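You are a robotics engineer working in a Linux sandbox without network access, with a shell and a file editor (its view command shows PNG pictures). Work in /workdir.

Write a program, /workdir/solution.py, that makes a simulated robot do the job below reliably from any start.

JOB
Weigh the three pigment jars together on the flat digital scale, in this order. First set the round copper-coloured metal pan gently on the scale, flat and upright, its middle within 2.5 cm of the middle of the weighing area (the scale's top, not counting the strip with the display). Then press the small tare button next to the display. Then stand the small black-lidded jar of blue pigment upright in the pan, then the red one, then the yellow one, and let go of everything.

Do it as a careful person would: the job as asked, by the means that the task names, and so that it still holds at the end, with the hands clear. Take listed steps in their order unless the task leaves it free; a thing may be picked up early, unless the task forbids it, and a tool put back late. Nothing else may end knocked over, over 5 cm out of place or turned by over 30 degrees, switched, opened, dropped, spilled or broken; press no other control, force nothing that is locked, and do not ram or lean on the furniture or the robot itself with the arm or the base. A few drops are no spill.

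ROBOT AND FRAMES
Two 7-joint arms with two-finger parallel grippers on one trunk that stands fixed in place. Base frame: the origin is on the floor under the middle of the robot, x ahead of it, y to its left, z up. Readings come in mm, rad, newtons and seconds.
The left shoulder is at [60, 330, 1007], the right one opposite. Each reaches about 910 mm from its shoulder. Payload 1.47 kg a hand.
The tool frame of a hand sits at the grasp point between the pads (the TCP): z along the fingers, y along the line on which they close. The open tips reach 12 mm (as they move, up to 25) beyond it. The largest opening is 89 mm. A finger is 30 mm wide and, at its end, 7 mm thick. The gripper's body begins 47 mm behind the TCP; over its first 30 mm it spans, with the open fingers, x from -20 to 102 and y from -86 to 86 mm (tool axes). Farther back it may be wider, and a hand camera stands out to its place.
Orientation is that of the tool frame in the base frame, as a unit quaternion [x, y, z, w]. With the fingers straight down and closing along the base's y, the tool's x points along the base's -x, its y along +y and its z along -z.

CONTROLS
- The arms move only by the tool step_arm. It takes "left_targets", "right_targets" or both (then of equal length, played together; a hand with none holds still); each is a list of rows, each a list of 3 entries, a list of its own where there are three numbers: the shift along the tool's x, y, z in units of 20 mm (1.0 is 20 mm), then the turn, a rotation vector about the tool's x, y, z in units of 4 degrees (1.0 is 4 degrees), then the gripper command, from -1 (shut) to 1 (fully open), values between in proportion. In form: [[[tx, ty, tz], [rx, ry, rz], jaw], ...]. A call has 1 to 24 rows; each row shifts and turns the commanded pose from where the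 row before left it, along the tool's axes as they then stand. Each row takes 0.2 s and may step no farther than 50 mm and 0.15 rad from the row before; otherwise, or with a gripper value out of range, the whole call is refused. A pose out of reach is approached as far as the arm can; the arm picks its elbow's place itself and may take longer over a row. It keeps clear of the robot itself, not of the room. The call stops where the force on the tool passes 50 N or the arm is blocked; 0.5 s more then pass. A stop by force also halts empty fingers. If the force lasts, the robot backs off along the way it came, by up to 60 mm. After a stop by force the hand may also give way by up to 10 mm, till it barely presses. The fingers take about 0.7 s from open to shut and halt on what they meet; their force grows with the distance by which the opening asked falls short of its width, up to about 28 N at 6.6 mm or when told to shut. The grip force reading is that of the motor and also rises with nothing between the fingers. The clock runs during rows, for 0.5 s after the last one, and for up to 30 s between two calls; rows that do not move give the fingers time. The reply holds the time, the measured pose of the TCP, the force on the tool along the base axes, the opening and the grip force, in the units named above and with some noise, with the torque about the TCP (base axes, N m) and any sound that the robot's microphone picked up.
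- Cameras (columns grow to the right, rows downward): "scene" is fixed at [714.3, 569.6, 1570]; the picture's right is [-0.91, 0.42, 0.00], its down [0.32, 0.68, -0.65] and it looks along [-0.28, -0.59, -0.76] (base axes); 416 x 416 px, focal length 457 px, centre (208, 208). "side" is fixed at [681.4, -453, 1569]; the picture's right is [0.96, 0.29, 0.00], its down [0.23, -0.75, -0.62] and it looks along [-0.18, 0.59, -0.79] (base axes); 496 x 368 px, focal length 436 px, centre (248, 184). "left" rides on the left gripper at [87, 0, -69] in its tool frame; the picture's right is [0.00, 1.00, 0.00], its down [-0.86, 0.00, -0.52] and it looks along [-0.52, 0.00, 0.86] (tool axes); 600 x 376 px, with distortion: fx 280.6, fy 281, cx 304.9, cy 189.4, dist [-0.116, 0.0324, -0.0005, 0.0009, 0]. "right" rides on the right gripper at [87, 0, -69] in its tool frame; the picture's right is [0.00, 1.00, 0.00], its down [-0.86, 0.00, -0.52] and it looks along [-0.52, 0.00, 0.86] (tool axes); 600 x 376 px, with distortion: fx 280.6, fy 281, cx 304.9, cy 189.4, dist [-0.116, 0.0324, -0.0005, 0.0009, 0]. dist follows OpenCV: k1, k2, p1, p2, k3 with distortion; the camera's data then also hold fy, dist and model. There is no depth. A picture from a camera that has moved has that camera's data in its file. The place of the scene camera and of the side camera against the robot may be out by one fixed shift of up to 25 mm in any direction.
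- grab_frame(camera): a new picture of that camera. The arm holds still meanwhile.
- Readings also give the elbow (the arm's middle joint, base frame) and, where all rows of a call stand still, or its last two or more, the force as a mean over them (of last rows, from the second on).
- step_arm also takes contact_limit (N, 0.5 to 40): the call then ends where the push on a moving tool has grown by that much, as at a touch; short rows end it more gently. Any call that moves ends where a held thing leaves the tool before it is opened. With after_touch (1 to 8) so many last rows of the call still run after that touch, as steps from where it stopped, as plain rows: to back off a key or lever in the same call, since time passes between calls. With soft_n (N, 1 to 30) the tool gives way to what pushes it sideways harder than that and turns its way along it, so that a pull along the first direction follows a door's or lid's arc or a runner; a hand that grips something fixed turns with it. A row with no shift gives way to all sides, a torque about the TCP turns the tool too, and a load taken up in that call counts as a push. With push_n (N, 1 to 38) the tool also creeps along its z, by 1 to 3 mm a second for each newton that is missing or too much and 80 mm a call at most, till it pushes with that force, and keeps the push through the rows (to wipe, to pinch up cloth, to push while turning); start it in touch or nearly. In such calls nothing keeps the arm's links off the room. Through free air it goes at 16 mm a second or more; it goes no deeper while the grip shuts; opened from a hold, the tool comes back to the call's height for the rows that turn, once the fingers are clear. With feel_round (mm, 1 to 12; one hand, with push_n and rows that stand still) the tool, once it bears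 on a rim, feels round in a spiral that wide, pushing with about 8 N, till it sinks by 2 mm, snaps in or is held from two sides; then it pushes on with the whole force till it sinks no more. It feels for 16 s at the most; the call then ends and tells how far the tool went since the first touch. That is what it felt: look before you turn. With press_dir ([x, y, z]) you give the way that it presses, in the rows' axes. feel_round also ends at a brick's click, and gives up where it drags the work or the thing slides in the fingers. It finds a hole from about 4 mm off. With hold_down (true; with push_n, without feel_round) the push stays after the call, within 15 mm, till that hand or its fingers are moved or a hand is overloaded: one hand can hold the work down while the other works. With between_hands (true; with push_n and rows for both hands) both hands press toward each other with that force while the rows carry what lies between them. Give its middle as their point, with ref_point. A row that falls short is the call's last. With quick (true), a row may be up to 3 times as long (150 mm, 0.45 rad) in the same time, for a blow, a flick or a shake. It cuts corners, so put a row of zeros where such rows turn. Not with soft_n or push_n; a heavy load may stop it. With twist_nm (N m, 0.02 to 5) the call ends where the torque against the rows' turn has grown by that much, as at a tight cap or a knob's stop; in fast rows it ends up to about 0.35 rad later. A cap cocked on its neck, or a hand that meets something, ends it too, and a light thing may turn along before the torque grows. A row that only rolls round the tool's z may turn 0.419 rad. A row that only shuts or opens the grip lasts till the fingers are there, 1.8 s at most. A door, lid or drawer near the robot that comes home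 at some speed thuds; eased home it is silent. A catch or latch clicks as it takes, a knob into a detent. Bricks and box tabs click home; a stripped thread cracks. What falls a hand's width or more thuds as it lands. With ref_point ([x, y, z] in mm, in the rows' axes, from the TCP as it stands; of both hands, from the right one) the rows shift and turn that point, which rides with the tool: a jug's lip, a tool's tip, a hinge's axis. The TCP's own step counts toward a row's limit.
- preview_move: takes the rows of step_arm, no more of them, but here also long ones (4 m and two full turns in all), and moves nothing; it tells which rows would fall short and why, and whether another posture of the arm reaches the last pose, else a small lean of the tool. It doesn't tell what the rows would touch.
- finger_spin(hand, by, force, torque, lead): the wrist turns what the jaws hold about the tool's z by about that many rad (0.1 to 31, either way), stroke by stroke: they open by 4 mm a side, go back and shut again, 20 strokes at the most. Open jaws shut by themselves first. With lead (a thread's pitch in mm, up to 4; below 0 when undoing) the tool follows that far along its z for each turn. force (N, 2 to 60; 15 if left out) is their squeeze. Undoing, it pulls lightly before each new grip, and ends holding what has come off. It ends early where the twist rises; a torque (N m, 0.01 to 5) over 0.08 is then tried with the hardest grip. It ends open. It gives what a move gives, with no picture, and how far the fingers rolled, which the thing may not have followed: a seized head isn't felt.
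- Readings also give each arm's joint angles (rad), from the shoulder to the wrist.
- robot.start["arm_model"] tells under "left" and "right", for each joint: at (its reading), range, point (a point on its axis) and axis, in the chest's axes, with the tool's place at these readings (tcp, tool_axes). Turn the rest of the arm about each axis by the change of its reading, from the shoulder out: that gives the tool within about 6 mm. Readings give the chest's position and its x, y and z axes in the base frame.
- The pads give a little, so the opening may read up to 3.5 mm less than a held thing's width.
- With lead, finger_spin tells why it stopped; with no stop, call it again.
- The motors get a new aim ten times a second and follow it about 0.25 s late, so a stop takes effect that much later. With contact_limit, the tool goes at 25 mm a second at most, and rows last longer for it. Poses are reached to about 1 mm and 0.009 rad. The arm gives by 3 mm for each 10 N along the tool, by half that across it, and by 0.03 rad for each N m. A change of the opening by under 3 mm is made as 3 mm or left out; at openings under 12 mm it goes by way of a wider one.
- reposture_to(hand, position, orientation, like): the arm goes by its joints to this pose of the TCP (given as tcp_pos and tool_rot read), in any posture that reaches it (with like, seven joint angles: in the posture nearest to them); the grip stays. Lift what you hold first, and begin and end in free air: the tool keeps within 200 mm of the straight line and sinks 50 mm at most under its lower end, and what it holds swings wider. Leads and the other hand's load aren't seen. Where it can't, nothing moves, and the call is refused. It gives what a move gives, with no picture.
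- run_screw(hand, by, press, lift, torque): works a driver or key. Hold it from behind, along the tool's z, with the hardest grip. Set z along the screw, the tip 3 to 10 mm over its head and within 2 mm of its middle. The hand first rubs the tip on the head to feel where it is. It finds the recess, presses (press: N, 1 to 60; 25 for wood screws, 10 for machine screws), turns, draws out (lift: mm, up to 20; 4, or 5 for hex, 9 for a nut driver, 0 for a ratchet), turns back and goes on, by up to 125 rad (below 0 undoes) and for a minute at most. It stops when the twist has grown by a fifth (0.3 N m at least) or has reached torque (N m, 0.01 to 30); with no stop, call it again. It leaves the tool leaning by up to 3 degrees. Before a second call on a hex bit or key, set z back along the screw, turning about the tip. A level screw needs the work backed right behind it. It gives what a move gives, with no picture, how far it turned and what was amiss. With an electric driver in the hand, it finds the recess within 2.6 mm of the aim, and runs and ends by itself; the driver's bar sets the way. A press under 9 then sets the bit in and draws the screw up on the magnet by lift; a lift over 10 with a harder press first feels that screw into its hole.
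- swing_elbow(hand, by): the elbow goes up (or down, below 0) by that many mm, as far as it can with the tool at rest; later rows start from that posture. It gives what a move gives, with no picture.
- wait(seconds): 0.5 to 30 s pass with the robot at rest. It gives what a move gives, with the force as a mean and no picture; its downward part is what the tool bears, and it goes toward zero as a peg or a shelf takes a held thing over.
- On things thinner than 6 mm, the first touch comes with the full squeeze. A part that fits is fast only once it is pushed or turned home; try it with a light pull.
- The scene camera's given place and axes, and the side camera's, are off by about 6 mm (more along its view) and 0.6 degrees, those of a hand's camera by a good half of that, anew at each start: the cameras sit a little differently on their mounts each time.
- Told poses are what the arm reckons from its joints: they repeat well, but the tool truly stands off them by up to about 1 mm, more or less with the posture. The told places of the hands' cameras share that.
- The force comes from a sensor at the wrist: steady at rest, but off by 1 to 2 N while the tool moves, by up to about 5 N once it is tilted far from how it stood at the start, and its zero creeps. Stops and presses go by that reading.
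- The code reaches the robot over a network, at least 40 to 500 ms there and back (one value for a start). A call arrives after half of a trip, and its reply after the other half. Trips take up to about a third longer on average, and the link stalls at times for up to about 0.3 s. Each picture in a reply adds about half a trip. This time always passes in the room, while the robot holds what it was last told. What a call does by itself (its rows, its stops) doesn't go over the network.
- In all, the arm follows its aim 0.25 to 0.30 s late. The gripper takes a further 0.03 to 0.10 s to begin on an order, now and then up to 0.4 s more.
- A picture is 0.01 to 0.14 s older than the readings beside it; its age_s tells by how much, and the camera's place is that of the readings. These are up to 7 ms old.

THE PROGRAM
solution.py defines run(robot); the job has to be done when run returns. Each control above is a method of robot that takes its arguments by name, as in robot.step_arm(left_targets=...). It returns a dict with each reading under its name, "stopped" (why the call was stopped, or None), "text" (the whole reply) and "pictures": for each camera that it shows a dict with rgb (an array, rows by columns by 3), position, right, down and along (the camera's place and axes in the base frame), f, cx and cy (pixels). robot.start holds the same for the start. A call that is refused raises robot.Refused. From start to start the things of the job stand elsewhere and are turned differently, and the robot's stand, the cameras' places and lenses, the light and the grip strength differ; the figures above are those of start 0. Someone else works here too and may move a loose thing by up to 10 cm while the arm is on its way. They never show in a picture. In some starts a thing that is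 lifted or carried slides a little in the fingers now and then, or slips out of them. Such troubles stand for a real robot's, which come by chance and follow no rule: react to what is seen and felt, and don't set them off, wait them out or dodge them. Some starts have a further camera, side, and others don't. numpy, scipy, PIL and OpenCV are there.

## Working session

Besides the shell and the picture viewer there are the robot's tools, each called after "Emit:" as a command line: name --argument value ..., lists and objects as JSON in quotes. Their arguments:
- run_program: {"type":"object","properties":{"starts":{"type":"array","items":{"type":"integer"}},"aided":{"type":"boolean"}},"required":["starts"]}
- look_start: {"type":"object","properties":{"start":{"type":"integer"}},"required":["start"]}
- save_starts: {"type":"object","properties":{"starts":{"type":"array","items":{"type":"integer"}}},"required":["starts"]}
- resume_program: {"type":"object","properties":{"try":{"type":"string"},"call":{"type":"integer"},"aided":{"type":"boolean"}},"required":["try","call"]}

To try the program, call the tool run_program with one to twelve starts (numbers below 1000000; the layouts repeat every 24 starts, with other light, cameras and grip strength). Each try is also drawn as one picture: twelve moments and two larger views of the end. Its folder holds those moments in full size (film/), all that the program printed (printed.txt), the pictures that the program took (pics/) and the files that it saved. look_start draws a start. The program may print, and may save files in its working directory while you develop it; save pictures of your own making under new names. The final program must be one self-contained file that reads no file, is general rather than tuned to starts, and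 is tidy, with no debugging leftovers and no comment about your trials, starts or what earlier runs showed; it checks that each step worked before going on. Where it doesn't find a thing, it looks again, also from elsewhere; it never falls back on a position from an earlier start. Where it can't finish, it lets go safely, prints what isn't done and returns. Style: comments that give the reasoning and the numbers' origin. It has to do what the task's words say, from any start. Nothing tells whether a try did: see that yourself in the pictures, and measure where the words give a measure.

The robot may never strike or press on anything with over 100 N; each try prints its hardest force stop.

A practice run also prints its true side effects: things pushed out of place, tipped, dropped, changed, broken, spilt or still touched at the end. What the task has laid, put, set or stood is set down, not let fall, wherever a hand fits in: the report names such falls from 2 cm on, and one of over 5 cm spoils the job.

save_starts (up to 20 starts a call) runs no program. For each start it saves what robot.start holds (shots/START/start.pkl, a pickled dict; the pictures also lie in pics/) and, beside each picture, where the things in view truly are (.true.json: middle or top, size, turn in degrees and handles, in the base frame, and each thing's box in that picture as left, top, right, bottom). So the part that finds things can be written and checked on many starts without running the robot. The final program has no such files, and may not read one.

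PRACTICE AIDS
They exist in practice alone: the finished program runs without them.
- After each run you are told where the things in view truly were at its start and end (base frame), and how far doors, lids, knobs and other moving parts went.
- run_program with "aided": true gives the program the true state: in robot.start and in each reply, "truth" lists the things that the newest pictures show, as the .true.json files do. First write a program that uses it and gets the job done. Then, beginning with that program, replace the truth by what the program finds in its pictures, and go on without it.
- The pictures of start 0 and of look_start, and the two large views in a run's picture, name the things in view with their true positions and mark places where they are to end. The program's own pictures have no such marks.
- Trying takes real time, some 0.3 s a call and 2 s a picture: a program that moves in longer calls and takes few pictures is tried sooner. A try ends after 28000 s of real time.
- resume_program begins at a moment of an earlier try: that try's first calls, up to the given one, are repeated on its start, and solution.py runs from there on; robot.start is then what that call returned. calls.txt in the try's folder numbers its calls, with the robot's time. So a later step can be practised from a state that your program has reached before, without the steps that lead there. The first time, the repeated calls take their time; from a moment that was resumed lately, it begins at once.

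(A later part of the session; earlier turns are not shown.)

```bash
cd /workdir/dev; cat parts/3_arm.py
```

```text
# ---------------------------------------------------------------------------------------
# The arms. A pose is [x, y, z, yaw, tilt, roll]: with all angles zero the fingers point
# down and the camera is on the side away from the robot; tilt swings the fingertips toward
# the camera's side (which lifts the camera and adds reach), roll swings them to the left.
# ---------------------------------------------------------------------------------------
WIDE_OPEN = 89.0
ROW_SHIFT, ROW_TURN, MOST_ROWS = 20.0, 4.0, 24      # step_arm's units and its limit
# (mm, degrees) for each row of 0.2 s; the limits are 50 mm and 8.6 degrees.
BRISK, STEADY, SLOW, CREEP = (36.0, 7.0), (22.0, 5.0), (5.0, 2.0), (1.5, 1.0)
FINGERS_DOWN = np.diag([1.0, -1.0, -1.0])


def tool_axes(poses):
    angles = np.asarray(poses)[..., 3:] * [1, -1, 1]
    turns = Rotation.from_euler("ZYX", angles.reshape(-1, 3), degrees=True).as_matrix()
    return (turns @ FINGERS_DOWN).reshape(angles.shape[:-1] + (3, 3))


def raised(poses, by):
    return np.asarray(poses) + np.multiply.outer(by, [0, 0, 1.0, 0, 0, 0])


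def into_tool(thing, pose):
    """The thing as the tool at this pose has it, in the tool's frame."""
    axes = tool_axes(pose)
    return Thing(thing.kind, (thing.foot - pose[:3]) @ axes, axes.T @ thing.axes)


def out_of_tool(held, pose):
    axes = tool_axes(pose)
    return Thing(held.kind, pose[:3] + axes @ held.foot, axes @ held.axes)


def landing_pose(held, spot, yaw, lying):
    """The pose, at this yaw, with which the held thing stands upright on the spot, or lies there."""
    up, foot = held.axes[:, 2], held.foot
    if lying:
        up = np.cross(up, [0, np.copysign(1, -up[0]), 0])
        foot = held.middle - JAR_R * up
    pose = np.r_[spot, yaw, np.degrees([np.arctan2(up[0], -up[2]), 0])]
    if held.kind == "pan":      # its wall, and with it the fingers, are not upright
        pose[4:] = np.degrees([np.arcsin(up[0]), np.arctan2(-up[1], -up[2])])
    pose[:3] -= tool_axes(pose) @ foot
    return pose


def leg_lengths(corners, pace):
    """How many rows each leg between these poses takes."""
    legs = np.diff(corners, axis=0)
    return np.maximum(np.linalg.norm(legs[:, :3], axis=1) / pace[0],
                      np.linalg.norm(legs[:, 3:], axis=1) / pace[1])


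def hand_balls(opening):
    """Balls [x, y, z, radius] in the tool's frame that make up the hand, from its given sizes."""
    balls = [(*CAMERA_PLACE, 23), (62, 0, -100, 18),            # camera and its bracket
             (-45, 0, -105, 30), (0, 0, -130, 48), (0, 0, -165, 52), (0, 0, -205, 50),
             (0, 0, -247, 55)]
    for side in (-1, 1):
        balls += [(0, side * (opening / 2 + 22), -64, 20), (0, side * 22, -70, 22),
                  (0, side * 28, -98, 38)]
        for back in (3.5, 13, 24, 34, 46, 58):
            r = np.interp(back, *np.transpose(FINGER_PROFILE)) / 2
            balls += [(x * max(FINGER_HALF_WIDTH - r, 0), side * (opening / 2 + r),
                       tip_reach(opening) - back, r) for x in (-1, 0, 1)]
    return np.unique(balls, axis=0)


def load_balls(held):
    """Points (balls of no size) round a held thing's foot, waist and top, in the tool's frame."""
    radius, height = ROUND[held.kind]
    ring = radius * heading(np.linspace(0, 360, 8 + int(radius / 4), endpoint=False))
    points = held.world(np.vstack([ring[::3] / 2, ring, ring + UP * height / 2, ring + UP * height]))
    return np.c_[points, np.zeros(len(points))]


def clearance(poses, balls, distance):
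    """Least room between the balls, carried by the tool, and the surroundings, for each pose."""
    centres = poses[..., None, :3] + balls[:, :3] @ np.swapaxes(tool_axes(poses), -1, -2)
    return (distance(centres) - balls[:, 3]).min(axis=-1)


def crowding(room, least, ample):
    """A cost: 0 with ample room, 1 with the least that will do, and forbidding below that."""
    return ramp(-room, -ample, -least) ** 2 + FORBIDDEN * (room < least)


FORBIDDEN = 1000.0


# For each way: the strain and the centres of the arm's balls at each step, the joints at the end.
Rehearsal = namedtuple("Rehearsal", "strain links joints")


class Link:
    """The robot and its latest readings."""

    def __init__(self, robot):
        self.robot = robot
        self.readings = robot.start

    def call(self, control, **arguments):
        try:
            reply = getattr(self.robot, control)(**arguments)
        except self.robot.Refused as refusal:
            raise Trouble(f"the robot refused {control}: {refusal}") from refusal
        self.readings = {**self.readings, **reply}
        return reply


class Arm:
    """One arm with its hand and camera: readings, plain moves and a model of its joints."""

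    def __init__(self, link, side):
        self.link, self.side = link, side
        self.outward = 1.0 if side == "left" else -1.0
        self.camera = Camera()
        self.jaw = 1.0
        self.held = None        # the thing in the fingers, in the tool's frame
        self.foreseen = {}      # stands in for the readings in a copy that is used for planning
        self.model = {k: np.array(v, float) for k, v in link.readings["arm_model"][side].items()}
        shoulder, elbow, wrist = self.model["point"][[0, 3, 4]]
        self.full_span = np.linalg.norm(elbow - shoulder) + np.linalg.norm(wrist - elbow)
        self.shoulder = self.chain(self.read("joint angles")[None])[2][0, 0]

    def read(self, name):
        return np.array(self.foreseen.get(name, self.link.readings[f"{self.side}_{name}"]), float)

    @property
    def opening(self):
        return float(self.read("finger_gap"))

    @property
    def pace(self):
        return STEADY if self.held else BRISK

    @property
    def pose(self):
        """The yaw is counted as the last joint is wound, so that turning never crosses its stop."""
        place = self.read("tcp_pos")
        turn = Rotation.from_quat(self.read("tool_rot")) * Rotation.from_matrix(FINGERS_DOWN)
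        yaw, pitch, roll = turn.as_euler("ZYX", degrees=True)
        sense = -np.sign(self.model["axis"][6] @ self.model["tool_axes"][2])
        wound = self.facing(place) + sense * np.degrees(self.read("joint angles")[6])
        return np.r_[place, wound + wrap(yaw - wound), -pitch, roll]

    def facing(self, place):
        """The yaw at which the last joint is near its middle when the hand is at this place."""
        return bearing(place[..., :3] - self.shoulder)

    def stretch(self, places):
        """A rough cost for working at these places: with the fingers down, the arm reaches 720 mm."""
        return crowding(720 - level_length(places - self.shoulder), 0, 100)

    def unwound(self, pose):
        """The same pose with its yaw within half a turn of that."""
        facing = self.facing(pose)
        return np.r_[pose[:3], facing + wrap(pose[3] - facing), pose[4:]]

    def aloft(self, height):
        """The pose above the hand at this height or more; a stretched arm has to draw in for it."""
        pose = self.pose
        pose[2] = max(pose[2], height)
        poses = pose - np.outer(np.arange(0, 121, 15), np.r_[heading(self.facing(pose)), 0, 0, 0])
        strain = self.rehearse(np.linspace(self.pose, poses, 5, axis=1)).strain
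        return poses[np.argmax(strain[:, -1] < FORBIDDEN)]

    def view(self, reply):
        return View(reply["pictures"][self.side], self.camera, self.opening)

    def look(self):
        return self.view(self.link.call("grab_frame", camera=self.side))

    def rows(self, poses):
        poses = np.vstack([self.pose, *poses])
        axes = tool_axes(poses)
        shifts = np.einsum("nji,nj->ni", axes[:-1], np.diff(poses[:, :3], axis=0))
        turns = Rotation.from_matrix(np.swapaxes(axes[:-1], 1, 2) @ axes[1:]).as_rotvec(degrees=True)
        return [[(shift / ROW_SHIFT).tolist(), (turn / ROW_TURN).tolist(), self.jaw]
                for shift, turn in zip(shifts, turns)]

    def step(self, rows, **options):
        return self.link.call("step_arm", **{f"{self.side}_targets": rows}, **options)["stopped"]

    def drive(self, corners, pace, **options):
        """Go through these poses in straight legs; return why the robot stopped, if it did."""
        corners = np.vstack([self.pose, *corners])
        poses = [pose for a, b, rows in zip(corners, corners[1:], leg_lengths(corners, pace))
                 for pose in np.linspace(a, b, int(np.ceil(rows)) + 1)[1:]]
        for first in range(0, len(poses), MOST_ROWS - 1):
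            piece = poses[first:first + MOST_ROWS - 1]
            stopped = self.step(self.rows(piece + piece[-1:]), **options)   # one row to settle
            if stopped:
                return stopped
        return None

    def go(self, corners, pace, **options):
        """Like drive, where nothing should be met and the last pose has to be reached."""
        stopped = self.drive(corners, pace, **options)
        short = np.linalg.norm(self.pose[:3] - corners[-1][:3])
        if stopped or short > 8:        # the robot is good to 1 or 2 mm where it can reach
            raise Trouble(f"the {self.side} hand ended {short:.0f} mm off its aim ({stopped})")

    def set_opening(self, opening):
        self.jaw = 2 * opening / WIDE_OPEN - 1
        self.step([[[0, 0, 0], [0, 0, 0], self.jaw]] * 2)

    def steady_force(self):
        """The upward force on the hand at rest, where the sensor is at its best."""
        self.link.call("wait", seconds=0.5)
        return self.read("contact_force")[2]

    def chain(self, joints):
        """For each row of joint angles: the TCP, the tool's axes, the joints' points and axes."""
        turn = np.tile(np.transpose(self.link.readings["chest axes"]), (len(joints), 1, 1))
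        shift = np.array(self.link.readings["chest position"])
        points, axes = [], []
        for point, axis, angles in zip(self.model["point"], self.model["axis"],
                                       (joints - self.model["at"]).T):
            points.append(turn @ point + shift)
            axes.append(turn @ axis)
            turn = turn @ Rotation.from_rotvec(angles[:, None] * axis).as_matrix()
            shift = points[-1] - turn @ point
        return (turn @ self.model["tcp"] + shift, turn @ self.model["tool_axes"].T,
                np.stack(points, axis=1), np.stack(axes, axis=1))

    def rehearse(self, ways):
        """Follow many ways (way, step, pose) on the model.

        The robot spends its spare joint on moving the joints least, those near a stop above all."""
        joints = np.tile(self.read("joint angles"), (len(ways), 1))
        tcp, tool, points, axes = self.chain(joints)
        strains, balls = [], []
        for poses in np.swapaxes(ways, 0, 1):
            wanted = tool_axes(poses)
            for _ in range(3):      # Newton steps, in metres and radians
                error = np.c_[(poses[:, :3] - tcp) / 1000,
                              np.cross(tool, wanted, axis=1).sum(axis=2) / 2]
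                slopes = np.concatenate([np.cross(axes, tcp[:, None] - points) / 1000, axes], axis=2)
                willing = slopes * np.clip(self.leeway(joints) / 0.6, 0.05, 1)[..., None] ** 2
                damped = np.swapaxes(slopes, 1, 2) @ willing + 1e-5 * np.eye(6)
                change = willing @ np.linalg.solve(damped, error[..., None])
                joints = joints + np.clip(change[..., 0], -0.4, 0.4)
                tcp, tool, points, axes = self.chain(joints)
            missed = np.linalg.norm(poses[:, :3] - tcp, axis=1) > 2
            strains.append(self.strain(joints, points) + FORBIDDEN * missed)
            balls.append(arm_balls(points, axes))
        return Rehearsal(np.stack(strains, axis=1), np.stack(balls, axis=1), joints)

    def after(self, way, opening, held=None):
        """A copy of the arm as it will be at the end of this way, to plan on from there."""
        later = copy(self)
        later.held = held
        later.foreseen = {"tcp_pos": way[-1][:3], "finger_gap": opening,
                          "tool_rot": Rotation.from_matrix(tool_axes(way[-1])).as_quat(),
                          "joint angles": self.rehearse(np.array([way])).joints[0]}
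        return later

    def leeway(self, joints):
        low, high = self.model["range"].T
        return np.minimum(joints - low, high - joints)

    def strain(self, joints, points):
        """A cost for being near full stretch, tightly folded, a joint's stop or a straight wrist."""
        span = np.linalg.norm(points[:, 4] - points[:, 0], axis=1)
        return (crowding(self.full_span - span, 9, 50) + crowding(span, 200, 300)
                + crowding(self.leeway(joints).min(axis=1), 0.06, 0.5)
                + crowding(joints[:, 5], 0.2, 0.6))     # at 0 the elbow would swing round


ARM_RADIUS = 55.0       # the links are about 100 mm thick


def arm_balls(points, axes):
    """Centres of balls along the upper arm and forearm; elbow and wrist bulge along their axes."""
    shoulder, elbow, wrist = points[:, 0], points[:, 3], points[:, 4]
    return np.stack([shoulder + (elbow - shoulder) * share for share in (0.6, 0.8)]
                    + [elbow + (wrist - elbow) * share for share in np.linspace(0, 1, 9)]
                    + [place + side * axes[:, joint] for side in (-55, 55) for place, joint in
                       ((elbow, 3), (wrist, 5), (0.8 * wrist + 0.2 * elbow, 5))], axis=1)
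```

```bash
cd /workdir/dev; cat parts/4_plan.py
```

```text
# ---------------------------------------------------------------------------------------
# The table as a whole, and plans for moving over it
# ---------------------------------------------------------------------------------------
FLAT = 6.0      # the lean that a fit may show of a thing that stands flat


def called(kind):
    return f"{kind} jar" if kind in JARS else kind


class Bench:
    """What stands on the table, as last seen."""

    def __init__(self, views):
        self.table, marks = calibrate(views)
        self.top = table_top(views, self.table, marks)
        self.things = {}        # the scale, the pan and the jars, by name, unless in a hand
        self.earlier = {}       # the same before the last survey, with what that has missed
        self.clutter = []       # the tin and the bowl, which only have to be kept clear of
        self.brushes = []       # likewise; they alone reach out over the table
        self.wood = None        # a map of the bare table

    def __getitem__(self, kind):
        if kind not in self.things:
            raise Trouble(f"the {called(kind)} is not to be seen")
        return self.things[kind]

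    def note(self, thing):
        if thing is not None:
            self.things[thing.kind] = thing

    def only(self, *kinds):
        return [thing for kind, thing in self.things.items() if kind in kinds]

    def without(self, kind):
        rest = copy(self)
        rest.things = {name: thing for name, thing in self.things.items() if name != kind}
        return rest

    def all_but(self, *kinds):
        return self.clutter + self.brushes + [thing for kind, thing in self.things.items() if kind not in kinds]

    def apart(self, points, but=()):
        """How far the points are from the nearest thing."""
        return np.min([thing.distance(points) for thing in self.all_but(*but)], axis=0)

    def room(self, points, but=()):
        """How far the points are from the nearest thing or the table."""
        return np.minimum(self.apart(points, but), points[..., 2] - self.table)

    def overhang(self, points):
        """How far the points are from the nearest brush."""
        return np.min([np.full(points.shape[:-1], np.inf), *[brush.distance(points) for brush in self.brushes]], axis=0)

    def over_pan(self, place):
        return any(level_length(place - pan.foot) < PAN_INNER_R for pan in self.only("pan"))

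    def jars_in_pan(self):
        return [jar for jar in self.only(*JARS) if self.over_pan(jar.middle)]

    def stands_in_pan(self, kind):
        return any(jar.kind == kind and jar.lean < FLAT for jar in self.jars_in_pan())

    def ground(self, place):
        """The height of what is under a place: the pan's floor, the scale or the table."""
        if self.over_pan(place):
            return self["pan"].foot[2] + PAN_FLOOR
        return self.table + SCALE_H * any(np.all(np.abs(scale.local(place)[:2]) < SCALE_HALF)
                                          for scale in self.only("scale"))

    def settled(self, thing):
        """What is seen to stand or lie about flat on the ground does so exactly."""
        ground, middle = self.ground(thing.middle), thing.middle
        if thing.lean < FLAT and abs(thing.foot[2] - ground) < 6:
            return Thing(thing.kind, [*middle[:2], ground])
        if thing.lean > 180 - FLAT and abs(thing.foot[2] - JAR_H - ground) < 6:
            return Thing(thing.kind, [*middle[:2], ground + JAR_H], turned(0, 180))
        if abs(thing.lean - 90) < FLAT and abs(middle[2] - JAR_R - ground) < 6:
            return lying_jar(thing.kind, [*middle[:2], ground], bearing(thing.axes[:, 2]))
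        return thing

    def stood_at(self, kind, place):
        return kind in self.earlier and level_length(self.earlier[kind].foot - place) < 15

    def take_stock(self, views):
        """Find everything afresh in the pictures of a survey."""
        self.earlier, self.things = {**self.earlier, **self.things}, {}
        self.wood = material_map(views, "wood", self.table) * self.top
        where = cv2.dilate(self.top, np.ones((41, 41)))     # marks may end 60 mm short of the edge
        tins = find_tin(views, self.table)
        pan = find_pan(views, self.table)
        self.note(find_scale(views, self.table, where, [pan] if pan else [], self.earlier.get("scale")))
        self.note(pan and self.settled(pan))
        screens = [self["pan"]] + tins
        self.clutter = tins + find_bowl(views, self.table, where, self["scale"])
        levels = [self.table, self.table + SCALE_H + PAN_FLOOR / 2]     # or scale and pan's floor
        jars = find_standing_jars(views, levels, where, screens)
        # The pan can hide a jar's pigment, so it also counts where each colour stood before.
        scores = np.reshape([[pigment_share(views, jar, colour, screens) + 0.2 * self.stood_at(colour, jar.foot)
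                              for colour in JARS] for jar in jars], (-1, len(JARS)))
        for jar, colour in zip(*linear_sum_assignment(scores, maximize=True)):
            if scores[jar, colour] > 0.04 or len(jars) == len(JARS):
                self.note(self.settled(Thing(JARS[colour], jars[jar].foot)))
        for colour in JARS:
            if colour not in self.things:
                jar = find_fallen_jar(views, colour, levels, where, screens + self.only(*JARS))
                self.note(jar and self.settled(jar))
        solids = self.clutter + list(self.things.values())
        self.brushes = [brush for tin in tins for brush in find_brushes(views, tin, self.wood, solids)]

    def free_spots(self, thing, arm):
        """Bare places on the table near a thing, with room for it and a hand, in the arm's reach."""
        radius, places = ROUND[thing.kind][0], MAP + self.table * UP
        # Paint spots are blurred away; what is left is the table's edge and things of any kind.
        bare = CELL * cv2.distanceTransform(np.uint8(cv2.blur(self.wood, (13, 13)) > 0.45), cv2.DIST_L2, 5)
        costs = (crowding(bare - radius, 20, 80) + crowding(self.apart(places, [thing.kind]) - radius, 25, 90)
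                 + arm.stretch(places) + level_length(places - thing.foot) / 600)
        spots = []
        while len(spots) < 4 and costs.min() < FORBIDDEN:
            spots.append(places[np.unravel_index(np.argmin(costs), costs.shape)])
            costs[level_length(places - spots[-1]) < 60] = FORBIDDEN
        return spots


def lying_jar(colour, spot, yaw):
    """A jar on its side with its middle over the spot and its lid toward yaw."""
    return Thing(colour, np.asarray(spot) + JAR_R * UP - JAR_H / 2 * heading(yaw), turned(yaw, 90))


HOVER = 65.0        # above a grasp: the open fingertips are then clear of the thing's top
LIFT = 22.0         # loads travel this low, so that one that slips out comes to no harm
SLIDE = 45.0        # how far a load can slide down the pads before it leaves them
JAR_GRIP = 50.0     # the pads then hold the glass, and the hand stays above the pan's rim
# The pan is too wide for the hand, so its wall is pinched, with the fingers along its taper
# and deep enough for the pads to bear its tipping moment (0.8 N m).
PINCH_R, PINCH_HEIGHT, PINCH_ROLL = 85.0, 42.0, 8.0
YAWS, TILTS = np.arange(0.0, 360.0, 10.0), np.arange(-40.0, 61.0, 10.0)
RISES = np.arange(0.0, 221.0, 11.0)     # from a grasp to over the brushes


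def jaw_room(bench, kind, place):
    """The opening with which to come to a thing or leave it; in the pan, 7 mm a side must do."""
    return 40.0 if kind == "pan" else 2 * JAR_R + 14 if bench.over_pan(place) else WIDE_OPEN


def grasps(thing):
    """Groups of grasp poses; those of a group all give the hand the same hold on the thing."""
    if thing.kind == "pan":
        return [[np.r_[thing.world(turned(yaw) @ [0, -side * PINCH_R, PINCH_HEIGHT]), yaw, 0, side * PINCH_ROLL]
                 for yaw in YAWS] for side in (-1, 1)]
    if not FLAT <= thing.lean <= 180 - FLAT:        # it stands, on its foot or on its lid
        place = thing.middle + (JAR_GRIP - JAR_H / 2) * UP
        return [[np.r_[place, yaw, tilt, 0] for yaw in YAWS] for tilt in TILTS]
    # A fallen jar is gripped across; 6 mm over its axis, so that the tips miss the ground.
    place, yaw = thing.world(42 * UP) + 6 * UP, bearing(thing.axes[:, 2])
    return [[np.r_[place, yaw + half, tilt, 0]] for half in (0, 180) for tilt in TILTS]


def best_pose(bench, arm, poses, opening, but=(), yaw=None, extra=0.0, sideways=False):
    """The cost and index of the pose that is easiest to come down to, and that pose unwound.

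    but names things that the hand is to touch; near yaw, the hand has least to turn.
    sideways also allows poses under the brushes, to which the hand has to step in."""
    poses = np.array([arm.unwound(pose) for pose in poses])
    room = clearance(raised(poses[:, None], RISES), hand_balls(opening), partial(bench.room, but=but))
    tight = crowding(room.min(axis=1), 2, 30)
    if sideways:
        tight = np.minimum(tight, 1 + crowding(room[:, RISES <= LIFT].min(axis=1), 2, 30))
    costs = (extra + tight + np.abs(poses[:, 4]) / 60 + 0.5 * (poses[:, 4] < -FLAT)
             + np.abs(poses[:, 3] - (arm.facing(poses) if yaw is None else yaw)) / 400)
    hopeful = np.flatnonzero(costs < FORBIDDEN)
    if len(hopeful):
        ways = np.concatenate([np.linspace(arm.pose, raised(poses[hopeful], HOVER + LIFT), 10, axis=1),
                               poses[hopeful, None]], axis=1)
        strain, links, _ = arm.rehearse(ways)
        costs[hopeful] += strain[:, -2:].max(axis=1) + arm_crowding(bench, links[:, -1])
    best = np.argmin(costs)
    return costs[best], best, poses[best]


def arm_crowding(bench, links):
    """The elbow is foreseen to a few degrees only, hence the wide berth."""
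    return crowding(bench.room(links).min(axis=-1) - ARM_RADIUS, 5, 60)


def best_landing(bench, arm, held, spots, lying, yaw=None):
    """The cost, the spot and the pose for setting a held thing on one of the spots; early ones are preferred."""
    poses = [landing_pose(held, spot, turn, lying) for spot in spots for turn in YAWS]
    cost, best, pose = best_pose(bench, arm, poses, jaw_room(bench, held.kind, spots[0]), [held.kind],
                                 yaw, np.repeat(0.15 * np.arange(len(spots)), len(YAWS)))
    return cost, spots[best // len(YAWS)], pose


def carry_way(bench, arm, spot, lying):
    """The way on which the arm takes its load over the spot."""
    cost, _, landing = best_landing(bench, arm, arm.held, [spot], lying, arm.pose[3])
    if cost >= FORBIDDEN:
        raise Trouble(f"the {called(arm.held.kind)} cannot be set down as it is held")
    return best_way(bench, arm, raised(landing, LIFT))


Move = namedtuple("Move", "cost arm thing grasp spot lying")
EASY = 2.5      # the cost of two tight places; under it, a second grasp is not worth its risk


def moves_to(bench, arms, thing, spots, lying=False):
    """For each arm and each hold, the easiest grasp for taking the thing to one of the spots."""
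    moves = []
    for arm, group in product(arms if spots else [], grasps(thing)):
        cost, spot, landing = best_landing(bench, arm, into_tool(thing, group[0]), spots, lying)
        if cost < FORBIDDEN:
            more, _, grasp = best_pose(bench, arm, group, jaw_room(bench, thing.kind, thing.middle),
                                       [thing.kind], landing[3], sideways=True)
            moves.append(Move(cost + more, arm, thing, grasp, spot, lying))
    return moves


def first_feasible(bench, moves):
    """The cheapest move for which there is a way to the thing and then on with it, or None."""
    for cost, arm, thing, grasp, spot, lying in sorted(moves, key=lambda move: move.cost):
        if cost >= FORBIDDEN:
            break
        opening = jaw_room(bench, thing.kind, thing.middle)
        try:
            ready = arm.after([arm.pose], opening)
            entry = side_step(bench, ready, grasp)
            way = best_way(bench, ready, raised(entry, HOVER))
            loaded = arm.after([*way, entry, grasp, raised(grasp, LIFT)], opening, into_tool(thing, grasp))
            carry_way(bench.without(thing.kind), loaded, spot, lying)
        except Trouble:
            continue
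        return Move(cost, arm, thing, grasp, spot, lying)
    return None


def next_move(bench, arms, thing, spots):
    """The move to one of the spots, else to a stop on the table from which that is easy, or None.

    So one arm brings nearer what the other cannot reach, and a fallen jar is stood up. If
    the hand cannot tilt so far, as in the pan or for a jar on its lid, that is first laid down."""
    moves = moves_to(bench, arms, thing, spots)
    if move := first_feasible(bench, [move for move in moves if move.cost < EASY]):
        return move
    stops = bench.free_spots(thing, nearest(arms, spots[0]))
    for stop in stops:
        onward = min([FORBIDDEN] + [move.cost for move in moves_to(bench, arms, Thing(thing.kind, stop), spots)])
        moves += [move._replace(cost=move.cost + onward + 0.5) for move in moves_to(bench, arms, thing, [stop])]
    move = first_feasible(bench, moves)
    if not move and thing.lean > 45:
        move = first_feasible(bench, moves_to(bench, arms, thing, stops, lying=True))
    return move


def nearest(arms, place):
    return min(arms, key=lambda arm: level_length(place - arm.shoulder))


def side_step(bench, arm, pose, toward=None):
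    """Where the hand has to step, on its level, to be out from under the brushes; mostly nowhere.

    Open fingers may have a thing between them, so they only back away. A load may go any way,
    best toward its goal, and needs more room if it is not to be raised over the brushes."""
    balls, ample, yaws = hand_balls(arm.opening), 18, pose[3:4] + 180 * (pose[4] > 0)
    if arm.held:
        balls, ample, yaws = np.vstack([balls, load_balls(arm.held)]), 35, pose[3] + YAWS[::3]

    def cover(poses):
        room = clearance(raised(poses[..., None, :], RISES), balls, bench.overhang)
        return 3 * crowding(room.min(axis=-1), 4, ample)

    if cover(pose) == 0:
        return pose
    tracks = pose + np.pad(heading(yaws), [(0, 0), (0, 3)])[:, None] * np.arange(0, 161, 10)[:, None]
    room = np.minimum.accumulate(clearance(tracks, balls, bench.apart), axis=1)
    lengths = level_length(tracks - pose) + 0.8 * level_length(tracks - (pose if toward is None else toward))
    costs = cover(tracks) + lengths / 300 + FORBIDDEN * (room < min(room[0, 0] - 1, 8))
    if costs.min() >= FORBIDDEN:
        raise Trouble(f"the brushes are in the {arm.side} hand's way")
    return tracks[np.unravel_index(np.argmin(costs), costs.shape)]


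def needed_lifts(bench, arm, track):
    """How far each pose of a track must be raised for the hand and its load to pass everything."""
    lifts = np.r_[0:160:8, 160:320:30]
    tiers = raised(track[:, None], lifts[:-1])
    blocked = clearance(tiers, hand_balls(arm.opening), bench.room) < 14
    if arm.held:
        load = load_balls(arm.held)
        # Fits and arm are good to 3 mm each. What stands closer than this may be left behind.
        least = np.minimum(clearance(track[0], load, bench.room) - 1 + level_length(tiers - track[0]) / 10, 10)
        # A pan that slides tips out of the pinch unless the scale is close enough to prop it up.
        props = ["scale"] if arm.held.kind == "pan" else []
        blocked |= clearance(raised(tiers, -6), load, bench.room) < least      # the pan sags this much
        blocked |= clearance(raised(tiers, 6 - SLIDE), load, partial(bench.apart, but=props)) < least
    return maximum_filter((blocked * lifts[1:]).max(axis=1), 3)


def best_way(bench, arm, goal):
    """Poses that lead to the goal, or as near above it as leaves the hand and its load room.

    Straight and curved tracks are each raised over what is in their way. An empty hand likes
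    them high. A load is kept low, yet it must pass everything even if it slides down the
    pads meanwhile; for that reason too it never comes down here, but only by touch."""
    start = side_step(bench, arm, arm.pose, goal)
    shares = np.linspace(0, 1, int(leg_lengths([start, goal], arm.pace)[0]) + 3)
    bow, wave = np.sin(np.pi * shares), np.sin(2 * np.pi * shares)
    bends = [bulge * bow for bulge in (0.0, -0.08, 0.08, -0.18, 0.18, -0.35, 0.35)]
    if arm.held and arm.held.kind == "pan":     # it may have to wind between the jars
        bends += [bend + swerve * wave for bend in bends for swerve in (-0.08, 0.08)]
    aside = np.r_[np.cross(UP, goal[:3] - start[:3]), 0, 0, 0]
    ways = []
    for bend in bends:
        track = start + np.outer(shares, goal - start) + np.outer(bend, aside)
        needed = needed_lifts(bench, arm, track)
        ways += [raised(track, np.maximum(needed, arch * bow)) for arch in (0, 70, 160)]
    ways = np.array(ways)
    if arm.held:
        ways[..., 2] = np.maximum.accumulate(ways[..., 2], axis=1)
    strain, links, _ = arm.rehearse(ways)
    costs = (strain + arm_crowding(bench, links))[:, 1:].sum(axis=1)
    if costs.min() >= FORBIDDEN:
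        raise Trouble(f"the {arm.side} arm has no free way")
    costs = costs / len(shares) + np.linalg.norm(np.diff(ways[..., :3], axis=1), axis=2).sum(axis=1) / 1000
    if arm.held:
        costs += (ways[..., 2].mean(axis=1) + ways[:, -1, 2]) / 100
    else:
        costs += crowding(clearance(ways, hand_balls(arm.opening), bench.room), 0, 120).mean(axis=1)
    step_out = np.linspace(arm.pose, start, int(np.ceil(leg_lengths([arm.pose, start], arm.pace)[0])) + 1)
    return [*step_out[1:], *ways[np.argmin(costs)]]


JAR_RING = 41.0     # three jars this far from the pan's middle leave 15 mm between them


def jar_spots(middle, taken, first):
    """Spots round the pan's middle for the jars still to come, as far apart as can be.

    In an empty pan the first lies at that bearing. There are none if the jars do not fit."""
    ring = middle + JAR_RING * heading(first + np.arange(0, 360, 5))
    if not taken:
        return list(ring[::len(ring) // len(JARS)])

    def least_gap(spots):
        return min(level_length(a - b) - 2 * JAR_R for i, a in enumerate(spots) for b in (*taken, *spots[:i]))

    spots = max(combinations(ring, len(JARS) - len(taken)), key=least_gap)
    return list(spots) if least_gap(spots) > 7 else []
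```

```bash
cd /workdir/dev; cat parts/5_job.py; cat tail.py; cat ed.py
```

```text
# ---------------------------------------------------------------------------------------
# The job
# ---------------------------------------------------------------------------------------
# Poses of the left hand (mirrored for the right) from which its camera covers the table.
# They are above shoulder height, clear of all that stands there, and differ in yaw, tilt
# and height as the calibration needs. The last is where an idle hand waits.
STATIONS = np.array([[600, 150, 1090, 0, 0, 0], [680, 170, 1120, 0, 30, 0], [400, 200, 1150, 0, 30, 0],
                     [480, 230, 1140, 80, 20, 0], [430, 470, 1150, 70, 10, 0]], float)
LEAVING = (10.0, 2.0)   # a pace at which the fingers rise straight
TRIES = 14              # for each step; the survey after a mishap counts as one

Step = namedtuple("Step", "name is_done do")


def grips(arm, kind):
    """Whether the opening is that of a jar's glass or lid, or of the pan's wall (5 mm, more if pried)."""
    return 1.5 < arm.opening < 20 if kind == "pan" else abs(arm.opening - 2 * LID_R) < 7


def touch_force(load):
    """Its weight (8.8 N for the pan, 1.9 N for a jar) and more than the sensor's error on top."""
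    return 12.0 if load.kind == "pan" else 4.0


def check_grip(arm):
    if not grips(arm, arm.held.kind):
        raise Trouble(f"the {called(arm.held.kind)} has slipped out")


def carry_pan(arm, way):
    """In legs of some 20 mm, since a pan that has slid drags and would shove the scale along.

    It then pries the fingers apart, and the ground takes over part of its tipping moment."""
    opening, moment = arm.opening, level_length(arm.read("torque"))
    for pose in way:
        arm.go([pose], arm.pace)
        if abs(arm.opening - opening) > 1 or level_length(arm.read("torque")) < 0.7 * moment:
            raise Trouble("the pan has slid in the fingers")


class Job:
    def __init__(self, robot):
        link = Link(robot)
        self.arms = [Arm(link, side) for side in ("left", "right")]
        self.views = [arm.view(robot.start) for arm in self.arms]
        self.bench = None
        self.surveys = 0
        self.fresh = False      # whether the bench can be trusted to be as last seen
        self.origin = None      # the thing in the hand, as it was before it was taken
        self.set_down = set()   # what a hand has set down and not taken again
        self.tared = self.inspected = False

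    # Getting about, and looking

    def station(self, arm, number):
        """Later surveys look from other places, past whatever hid a thing before."""
        pose = STATIONS[number].copy()
        if self.surveys and number != -1:
            x, y, _ = heading(137.5 * self.surveys)     # the golden angle never repeats
            pose += [35 * x, 60 * y, 0, 20 * x, 0, 0]
        return pose * [1, arm.outward, 1, arm.outward, 1, 1]

    def travel(self, arm, goal):
        arm.go(best_way(self.bench, arm, goal), arm.pace)

    def park(self, but=None):
        for arm in self.arms:
            rest = self.station(arm, -1)
            if arm is but or np.linalg.norm(arm.pose - rest) < 20:
                continue
            if self.fresh:
                self.travel(arm, rest)
                continue
            if self.bench:      # things may have moved: go straight up, but for the brushes
                with suppress(Trouble):
                    arm.go([side_step(self.bench, arm, arm.pose)], SLOW, contact_limit=8)
            arm.go([arm.aloft(STATIONS[:, 2].min()), rest], BRISK)

    def survey(self):
        self.park()
        views, self.views = self.views, []
        for arm in self.arms:
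            if arm.jaw < 1:
                arm.set_opening(WIDE_OPEN)
            for number in (*range(len(STATIONS) - 1), -1):
                arm.go([self.station(arm, number)], BRISK)
                views.append(arm.look())
        self.surveys += 1
        self.bench = self.bench or Bench(views)
        self.bench.take_stock(views)
        self.fresh = True

    def confirm(self, view, kind, limit, load=None):
        """Find a thing in this picture, within limit of where it was; return its shift."""
        thing = self.bench[kind]
        others = self.bench.all_but(kind, "scale") + ([load] if load else [])
        steps = freedoms(4, 4, about_z=4 * (kind == "scale" or thing.lean >= FLAT))
        seen, support = fit_edges([view], thing, steps, others)
        # Up to a quarter of the edges agree by chance. From close by, a lid's facets are
        # coarser than the fit allows for and the hand shades the jar, so less is asked there.
        least = 0.3 if np.linalg.norm(view.eye - thing.middle) < 140 else 0.45
        if support < least or np.linalg.norm(seen.middle - thing.middle) > limit:
            raise Trouble(f"the {called(kind)} is not where it was expected")
        self.bench.note(seen)
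        return seen.middle - thing.middle

    # Taking things and setting them down

    def take(self, arm, kind, grasp):
        """Grip a thing and lift it. It may be moved meanwhile, so it is looked at twice on the way."""
        self.park(but=arm)
        arm.set_opening(jaw_room(self.bench, kind, self.bench[kind].middle))
        entry = side_step(self.bench, arm, grasp)
        self.travel(arm, raised(entry, HOVER))
        shift = np.r_[self.confirm(arm.look(), kind, 10), 0, 0, 0]
        arm.go(shift + [raised(entry, arm.pose[2] - entry[2]), entry, grasp], SLOW, contact_limit=8)
        self.confirm(arm.look(), kind, 7)
        unloaded = arm.steady_force()
        arm.set_opening(0)
        if not grips(arm, kind):
            raise Trouble(f"the fingers shut to {arm.opening:.0f} mm on the {called(kind)}")
        self.reopen(kind)
        self.origin = self.bench.things.pop(kind)
        arm.held = into_tool(self.origin, arm.pose)
        if kind in JARS:        # the fingers have centred it
            arm.held.foot[1] -= arm.held.middle[1]
        arm.go([raised(arm.pose, LIFT)], SLOW)
        if unloaded - arm.steady_force() < 0.9:     # half a jar's weight
            raise Trouble(f"the {called(kind)} did not come up with the hand")
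        check_grip(arm)

    def reopen(self, kind):
        """A thing is taken up: its step is open again, and to keep the order, so are those after it."""
        self.inspected = False
        if kind in JARS:
            self.set_down -= set(JARS[JARS.index(kind):])
            return
        self.set_down.discard(kind)
        riders = self.bench.jars_in_pan()
        self.tared = self.tared and bool(riders)    # only an empty pan can be tared anew
        for jar in riders:
            del self.bench.things[jar.kind]         # they have to be found again

    def see_pan_in_hand(self, arm):
        """Its wall has facets, so it shifts in the pinch; it can also slide, swivel and sag there."""
        pose = arm.pose
        pan, (x, y, z) = out_of_tool(arm.held, pose), tool_axes(pose).T
        steps = ([np.r_[shift, 0, 0, 0] for shift in (4 * x, 2 * z)]
                 + [np.r_[np.cross(np.radians(turn), pan.middle - pose[:3]), turn] for turn in (x, y)])
        seen, support = fit_edges([arm.look()], pan, np.array(steps))
        if support > 0.7:
            arm.held = into_tool(seen, pose)

    def put(self, arm, spot, lying):
        """Carry the load over the spot, lower it by touch, let go and look at it."""
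        kind = arm.held.kind
        way = carry_way(self.bench, arm, spot, lying)
        if kind == "pan":
            carry_pan(arm, way)
            self.see_pan_in_hand(arm)
        else:
            arm.go(way, arm.pace)
            check_grip(arm)
            if self.bench.over_pan(spot):
                spot = spot + self.confirm(arm.look(), "pan", 8, out_of_tool(arm.held, arm.pose))
        landing = landing_pose(arm.held, spot, way[-1][3], lying)
        arm.go([raised(landing, arm.pose[2] - landing[2])], SLOW)
        # A touch higher up than a slide explains is on the pan's rim or another jar.
        if not self.lower(arm, landing) or arm.pose[2] - landing[2] > SLIDE + 3:
            raise Trouble(f"the {called(kind)} did not meet the ground where it should")
        yaw = bearing(out_of_tool(arm.held, arm.pose).axes[:, 2])
        self.bench.note(lying_jar(kind, spot, yaw) if lying else Thing(kind, spot))
        self.set_down.add(kind)
        arm.set_opening(jaw_room(self.bench, kind, spot))
        arm.held = None
        arm.go([raised(landing, HOVER)], LEAVING)
        self.confirm(arm.look(), kind, 20)

    def lower(self, arm, landing):
        """Down until the ground bears the load; the last 10 mm very gently."""
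        touch = touch_force(arm.held)
        touched = (arm.drive([raised(landing, 10)], SLOW, contact_limit=touch)
                   or arm.drive([raised(landing, -22)], CREEP, contact_limit=touch))
        check_grip(arm)
        return touched

    def advance(self, kind, spots):
        """Make the next move that brings a thing to one of the spots."""
        if move := next_move(self.bench, self.arms, self.bench[kind], spots):
            self.take(move.arm, kind, move.grasp)
            self.put(move.arm, move.spot, move.lying)
        elif self.bench.stands_in_pan(kind):    # it slipped in, and the fingers don't fit round it
            self.set_down.add(kind)
        else:
            raise Trouble(f"no hand can take the {called(kind)} where it has to go")

    def let_go(self):
        """After a mishap: what is still held is set down, and the hands open."""
        for arm in self.arms:
            if arm.held and arm.held.kind in JARS and grips(arm, arm.held.kind):
                self.put_back(arm)
            # The pan may be held by its very rim, so it is safest set down right where it is.
            if arm.held and grips(arm, arm.held.kind):
                arm.drive([np.r_[arm.pose[:2], self.bench.table + JAR_R, arm.pose[3:]]], SLOW,
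                          contact_limit=touch_force(arm.held))
            arm.held = None
            if arm.jaw == -1 and arm.opening > 1:
                arm.set_opening(min(max(arm.opening + 14, 40), WIDE_OPEN))

    def put_back(self, arm):
        """Return a jar to where it was taken; things may have moved, so pass above all of them."""
        spot = np.r_[self.origin.middle[:2], self.bench.ground(self.origin.middle)]
        highest = self.bench.table + SCALE_H + PAN_FLOOR + JAR_H        # a jar in the pan
        try:
            if level_length(out_of_tool(arm.held, arm.pose).middle - spot) > 30:
                arm.go([arm.aloft(highest + JAR_GRIP + SLIDE)], arm.pace)
            self.put(arm, spot, self.origin.lean > 45)
        except Trouble as trouble:
            print(f"While putting it back: {trouble}.")

    # The steps

    def pan_is_set(self):
        """The job allows 25 mm; with the pan still empty it is worth doing better."""
        if "pan" not in self.set_down or len(self.bench.only("pan", "scale")) < 2:
            return False
        off = self.bench["pan"].foot - self.bench["scale"].world(WEIGHING_MIDDLE)
        return self.bench["pan"].lean < FLAT and np.linalg.norm(off) < (22 if self.tared else 15)

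    def set_pan(self):
        self.advance("pan", [self.bench["scale"].world(WEIGHING_MIDDLE)])

    def tare(self):
        arm = nearest(self.arms, self.bench["scale"].world(BUTTON))
        self.check_scale(arm)
        if not self.pan_is_set():       # this closer look says otherwise
            return
        button = self.bench["scale"].world(BUTTON)
        # The shut tips are 30 mm wide; 5 mm off the button's middle they miss the weighing area.
        aim = button + 5 * heading(bearing(button - self.bench["pan"].foot)) + tip_reach(0) * UP
        cost, _, press = best_pose(self.bench, arm, [np.r_[aim, yaw, 0, 0] for yaw in YAWS], 0, ["scale"])
        if cost >= FORBIDDEN:
            raise Trouble("the hand has no room at the tare button")
        arm.set_opening(0)
        self.travel(arm, raised(press, HOVER))
        arm.go([raised(press, 7)], SLOW, contact_limit=8)
        if not arm.drive([raised(press, -7)], CREEP, contact_limit=5):
            raise Trouble("the fingers did not meet the tare button")
        arm.step([[[0, 0, 0], [0, 0, 0], arm.jaw]] * 4, push_n=8)      # enough for its whole travel
        arm.go([raised(press, HOVER + 10)], LEAVING)
        self.check_scale(arm, digits=1)     # "0 g"
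        self.tared = True

    def check_scale(self, arm, digits=None):
        """Confirm the scale, all that is on it and, if given, how many digits its display shows.

        The camera is on the robot's side, to see past the pan's rim. If the display glares
        or the arm cannot get there, it looks from another angle."""
        self.park(but=arm)
        arm.set_opening(WIDE_OPEN)
        for yaw in arm.outward * np.array([-90, 90, -60, 60]):
            eye = self.bench["scale"].world(DISPLAY) + [-45, 0, 260] + 70 * heading(yaw)
            pose = np.r_[eye, yaw, 15, 0]
            pose[:3] -= tool_axes(pose) @ CAMERA_PLACE
            try:
                way = best_way(self.bench, arm, pose)
            except Trouble:
                continue
            arm.go(way, arm.pace)
            view = arm.look()
            for thing in self.bench.only("scale", "pan") + self.bench.jars_in_pan():
                self.confirm(view, thing.kind, 8)
            if digits in (None, digit_count(view, self.bench["scale"])):
                return
        raise Trouble("the display is not seen to show what it should")

    def jar_is_stood(self, colour):
        return colour in self.set_down and self.bench.stands_in_pan(colour)

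    def stand_jar(self, colour):
        middle = self.bench["pan"].foot + PAN_FLOOR * UP
        near, far = sorted(self.arms, key=lambda arm: level_length(middle - arm.shoulder))
        others = [jar for jar in self.bench.jars_in_pan() if jar.kind != colour]
        # Straight ahead of its arm a far spot can be reached by tilting, so one is put there.
        spots = jar_spots(middle, [jar.middle for jar in others], near.facing(middle))
        if not spots:       # a jar has been shifted toward the middle: it is moved aside first
            inmost = min(others, key=lambda jar: level_length(jar.middle - middle))
            self.reopen(inmost.kind)
            raise Trouble(f"the {called(inmost.kind)} leaves no room in the pan")
        # The spot that the farther arm reaches best is kept for a jar that needs it.
        self.advance(colour, sorted(spots, key=lambda spot: -level_length(spot - far.shoulder)))

    def inspect(self):
        self.check_scale(nearest(self.arms, self.bench["pan"].foot), digits=3)      # "570 g"
        self.inspected = True

    def undone(self):
        steps = [Step("setting the pan on the scale", self.pan_is_set, self.set_pan),
                 Step("taring the scale", lambda: self.tared, self.tare),
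                 *[Step(f"standing the {colour} jar in the pan", partial(self.jar_is_stood, colour),
                        partial(self.stand_jar, colour)) for colour in JARS],
                 Step("checking the result", lambda: self.inspected, self.inspect)]
        return [step for step in steps if not step.is_done()]

    def work(self):
        """Always do the first step that is not done; after any mishap, survey the table again."""
        tries = Counter()
        while (steps := self.undone()) and tries[steps[0].name] < TRIES:
            tries[steps[0].name] += 1
            try:
                if self.fresh:
                    steps[0].do()
                else:
                    self.let_go()
                    self.survey()
            except Trouble as trouble:
                print(f"While {steps[0].name}: {trouble}.")
                self.fresh = False
        try:
            self.let_go()
            self.park()
        except Trouble as trouble:
            print(f"While clearing the hands: {trouble}.")


def run(robot):
    job = Job(robot)
    job.work()
    undone = [step.name for step in job.undone()]
    print(f"Not done: {'; '.join(undone)}." if undone else "All done.")


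# ===== development log (not part of the final program) =====
import time as _time, pickle as _pickle, traceback as _tb
np.set_printoptions(suppress=True, precision=1, linewidth=200)
_S = {"truth": {}, "n": 0, "f": None, "t0": _time.process_time()}
def _log(*a):
    if _S["f"] is None: _S["f"] = open("log.txt", "w")
    print(*a, file=_S["f"], flush=True)
def _true(thing):
    name = {"pan": "warmer pan", "scale": "kitchen scale", "tin": "brush tin", "bowl": "mixing bowl"}.get(thing.kind, "pigment jar")
    c = _S["truth"].get(name)
    if not c or thing.kind == "brush": return ""
    c = min(c, key=lambda t: np.linalg.norm(np.array(t["centre"]) - thing.middle))
    return f"err {thing.middle - np.array(c['centre'])} tilt {c.get('tilt')}"
_call = Link.call
def _logged_call(self, control, **a):
    r = _call(self, control, **a); _S["n"] += 1
    T = {}
    for t in r.get("truth") or []:
        if "centre" in t: T.setdefault(t["name"], []).append(t)
    if control == "grab_frame":
        arm = [x for x in _S["job"].arms if x.side == a["camera"]][0]
        _S.setdefault("looks", []).append(dict(n=_S["n"], side=arm.side, pose=arm.pose, opening=arm.opening, truth=r.get("truth"), held=arm.held and (arm.held.kind, arm.held.foot, arm.held.axes)))
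        _pickle.dump(_S["looks"], open("looks.pkl", "wb"))
        for name, ts in T.items():
            for t in ts:
                old = _S["truth"].get(name, [])
                if old and min(np.linalg.norm(np.subtract(t["centre"], o["centre"])) for o in old) > 12 and not any(x.held for x in _S["job"].arms) and name not in ("paint tube",):
                    _log("  TRUTH", name, t["centre"], t.get("tilt"))
            _S["truth"][name] = ts + ([o for o in _S["truth"].get(name, []) if min(np.linalg.norm(np.subtract(t["centre"], o["centre"])) for t in ts) > 40][:3 - len(ts)] if name in ("pigment jar", "flat brush") else [])
        return r
    side = _S["side"] = next((k[:-8] for k in a if k.endswith("_targets")), a.get("hand", _S.get("side", "right")))
    g = lambda k: np.array(r[f"{side}_{k}"])
    arm = [x for x in _S["job"].arms if x.side == side][0]
    if arm.held:
        name = "warmer pan" if arm.held.kind == "pan" else "pigment jar"
        load = out_of_tool(arm.held, arm.pose)
        if T.get(name):
            t = min(T[name], key=lambda t: np.linalg.norm(t["centre"] - load.middle)); d = t["centre"] - load.middle
            key = (np.round(d @ tool_axes(arm.pose)), t["tilt"])
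            old = _S.get("key", (np.zeros(3), 0))
            if np.abs(key[0] - old[0]).max() > 2 or abs(key[1] - old[1]) > 3: _log("  HELD off(tool)", *key); _S["key"] = key
    else: _S["key"] = (np.zeros(3), 0)
    for t in T.get("kitchen scale tare button", []):
        if a.get("push_n"): _log("  BUTTON", t["now"], g("contact_force"))
    extra = [l for l in r["text"].splitlines() if "sound" in l.lower()]
    _log(f"  #{_S['n']} t{r['t']:.0f} {control[:4]} {side[0]} n{len(a.get(side + '_targets', []))} {a.get('contact_limit', '')} {arm.pose} F{g('contact_force')} T{(g('torque') * 100).round()} gap {g('finger_gap')} G{g('grasp_force')} q{g('joint angles')}", (r["stopped"] or "")[:150], *extra)
    return r
Link.call = _logged_call
_fit = fit_edges
def fit_edges(views, thing, steps, others=()):
    seen, support = _fit(views, thing, steps, others)
    if len(views) <= 2:
        _log(f" FIT {thing.kind} n{len(steps)} #{_S['n']} sup {support:.2f} at {seen.foot} shift {seen.middle - thing.middle} lean {seen.lean:.1f}", _true(seen))
    return seen, support
_ss = side_step
def side_step(bench, arm, pose, toward=None):
    w = _ss(bench, arm, pose, toward)
    if level_length(w - pose) > 0 and not arm.foreseen: _log(f" SIDE {pose} {w[:2] - pose[:2]}")
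    return w
_bw = best_way
def best_way(bench, arm, goal):
    w = _bw(bench, arm, goal)
    if arm.foreseen: return w
    w = np.array(w); st, li, _ = arm.rehearse(w[None]); _S["elbow"] = li[0, -1, 2]
    _log(f" WAY n{len(w)} strain {st.max():.2f} armroom {bench.room(li).min() - ARM_RADIUS:.0f} zmax {w[:, 2].max():.0f}"); return w
_travel = Job.travel
def _logged_travel(self, arm, goal):
    _travel(self, arm, goal); _log(f" ELBOW err {np.linalg.norm(arm.read('elbow') - _S['elbow']):.0f} z {arm.read('elbow')[2]:.0f} dz {arm.read('elbow')[2] - _S['elbow'][2]:.0f}")
Job.travel = _logged_travel
_tw = digit_count
def digit_count(view, scale):
    w = _tw(view, scale); _log(" TEXT", w); return w
_bm = next_move
def next_move(*a, **k):
    m = _bm(*a, **k); _log(" MOVE none" if not m else f" MOVE {a[2].kind} cost {m.cost:.2f} {m.arm and m.arm.side} grasp {m.grasp} spot {m.spot} {'lying' if m.lying else ''}"); return m
_ts = Bench.take_stock
def _take_stock(self, views, *a):
    try: _ts(self, views, *a)
    finally:
        _log(f" STOCK #{_S['n']} table {self.table:.1f} brushes {[int(round(bearing(t.axes[:, 2]))) for t in self.brushes]}")
        for t in self.all_but():
            if t.kind != "brush": _log(f"   {t.kind} {t.foot} lean {t.lean:.0f}", _true(t))
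        _pickle.dump({"table": self.table, **{x.side: (x.camera.mount, x.camera.gain, x.camera.warmth) for x in _S["job"].arms}}, open("cal.pkl", "wb"))
Bench.take_stock = _take_stock
def _trouble(self, *a):
    Exception.__init__(self, *a); _log(" plan:" if any(f.name == "first_feasible" for f in _tb.extract_stack()) else " TROUBLE", *a)
Trouble.__init__ = _trouble
_init = Job.__init__
def _job_init(self, robot):
    _S["job"] = self; _init(self, robot)
Job.__init__ = _job_init
_run = run
def run(robot):
    try: _run(robot)
    except Exception:
        _log(_tb.format_exc()); raise
    finally: _log(f"cpu {_time.process_time() - _S['t0']:.0f}")
def sub(p,a,b):
    p='/workdir/dev/'+(p if '.' in p else [f for f in __import__('glob').glob('parts/*.py',root_dir='/workdir/dev') if f.startswith('parts/'+p)][0])
    s=open(p).read(); assert s.count(a)==1,(p,a,s.count(a)); open(p,'w').write(s.replace(a,b))
```

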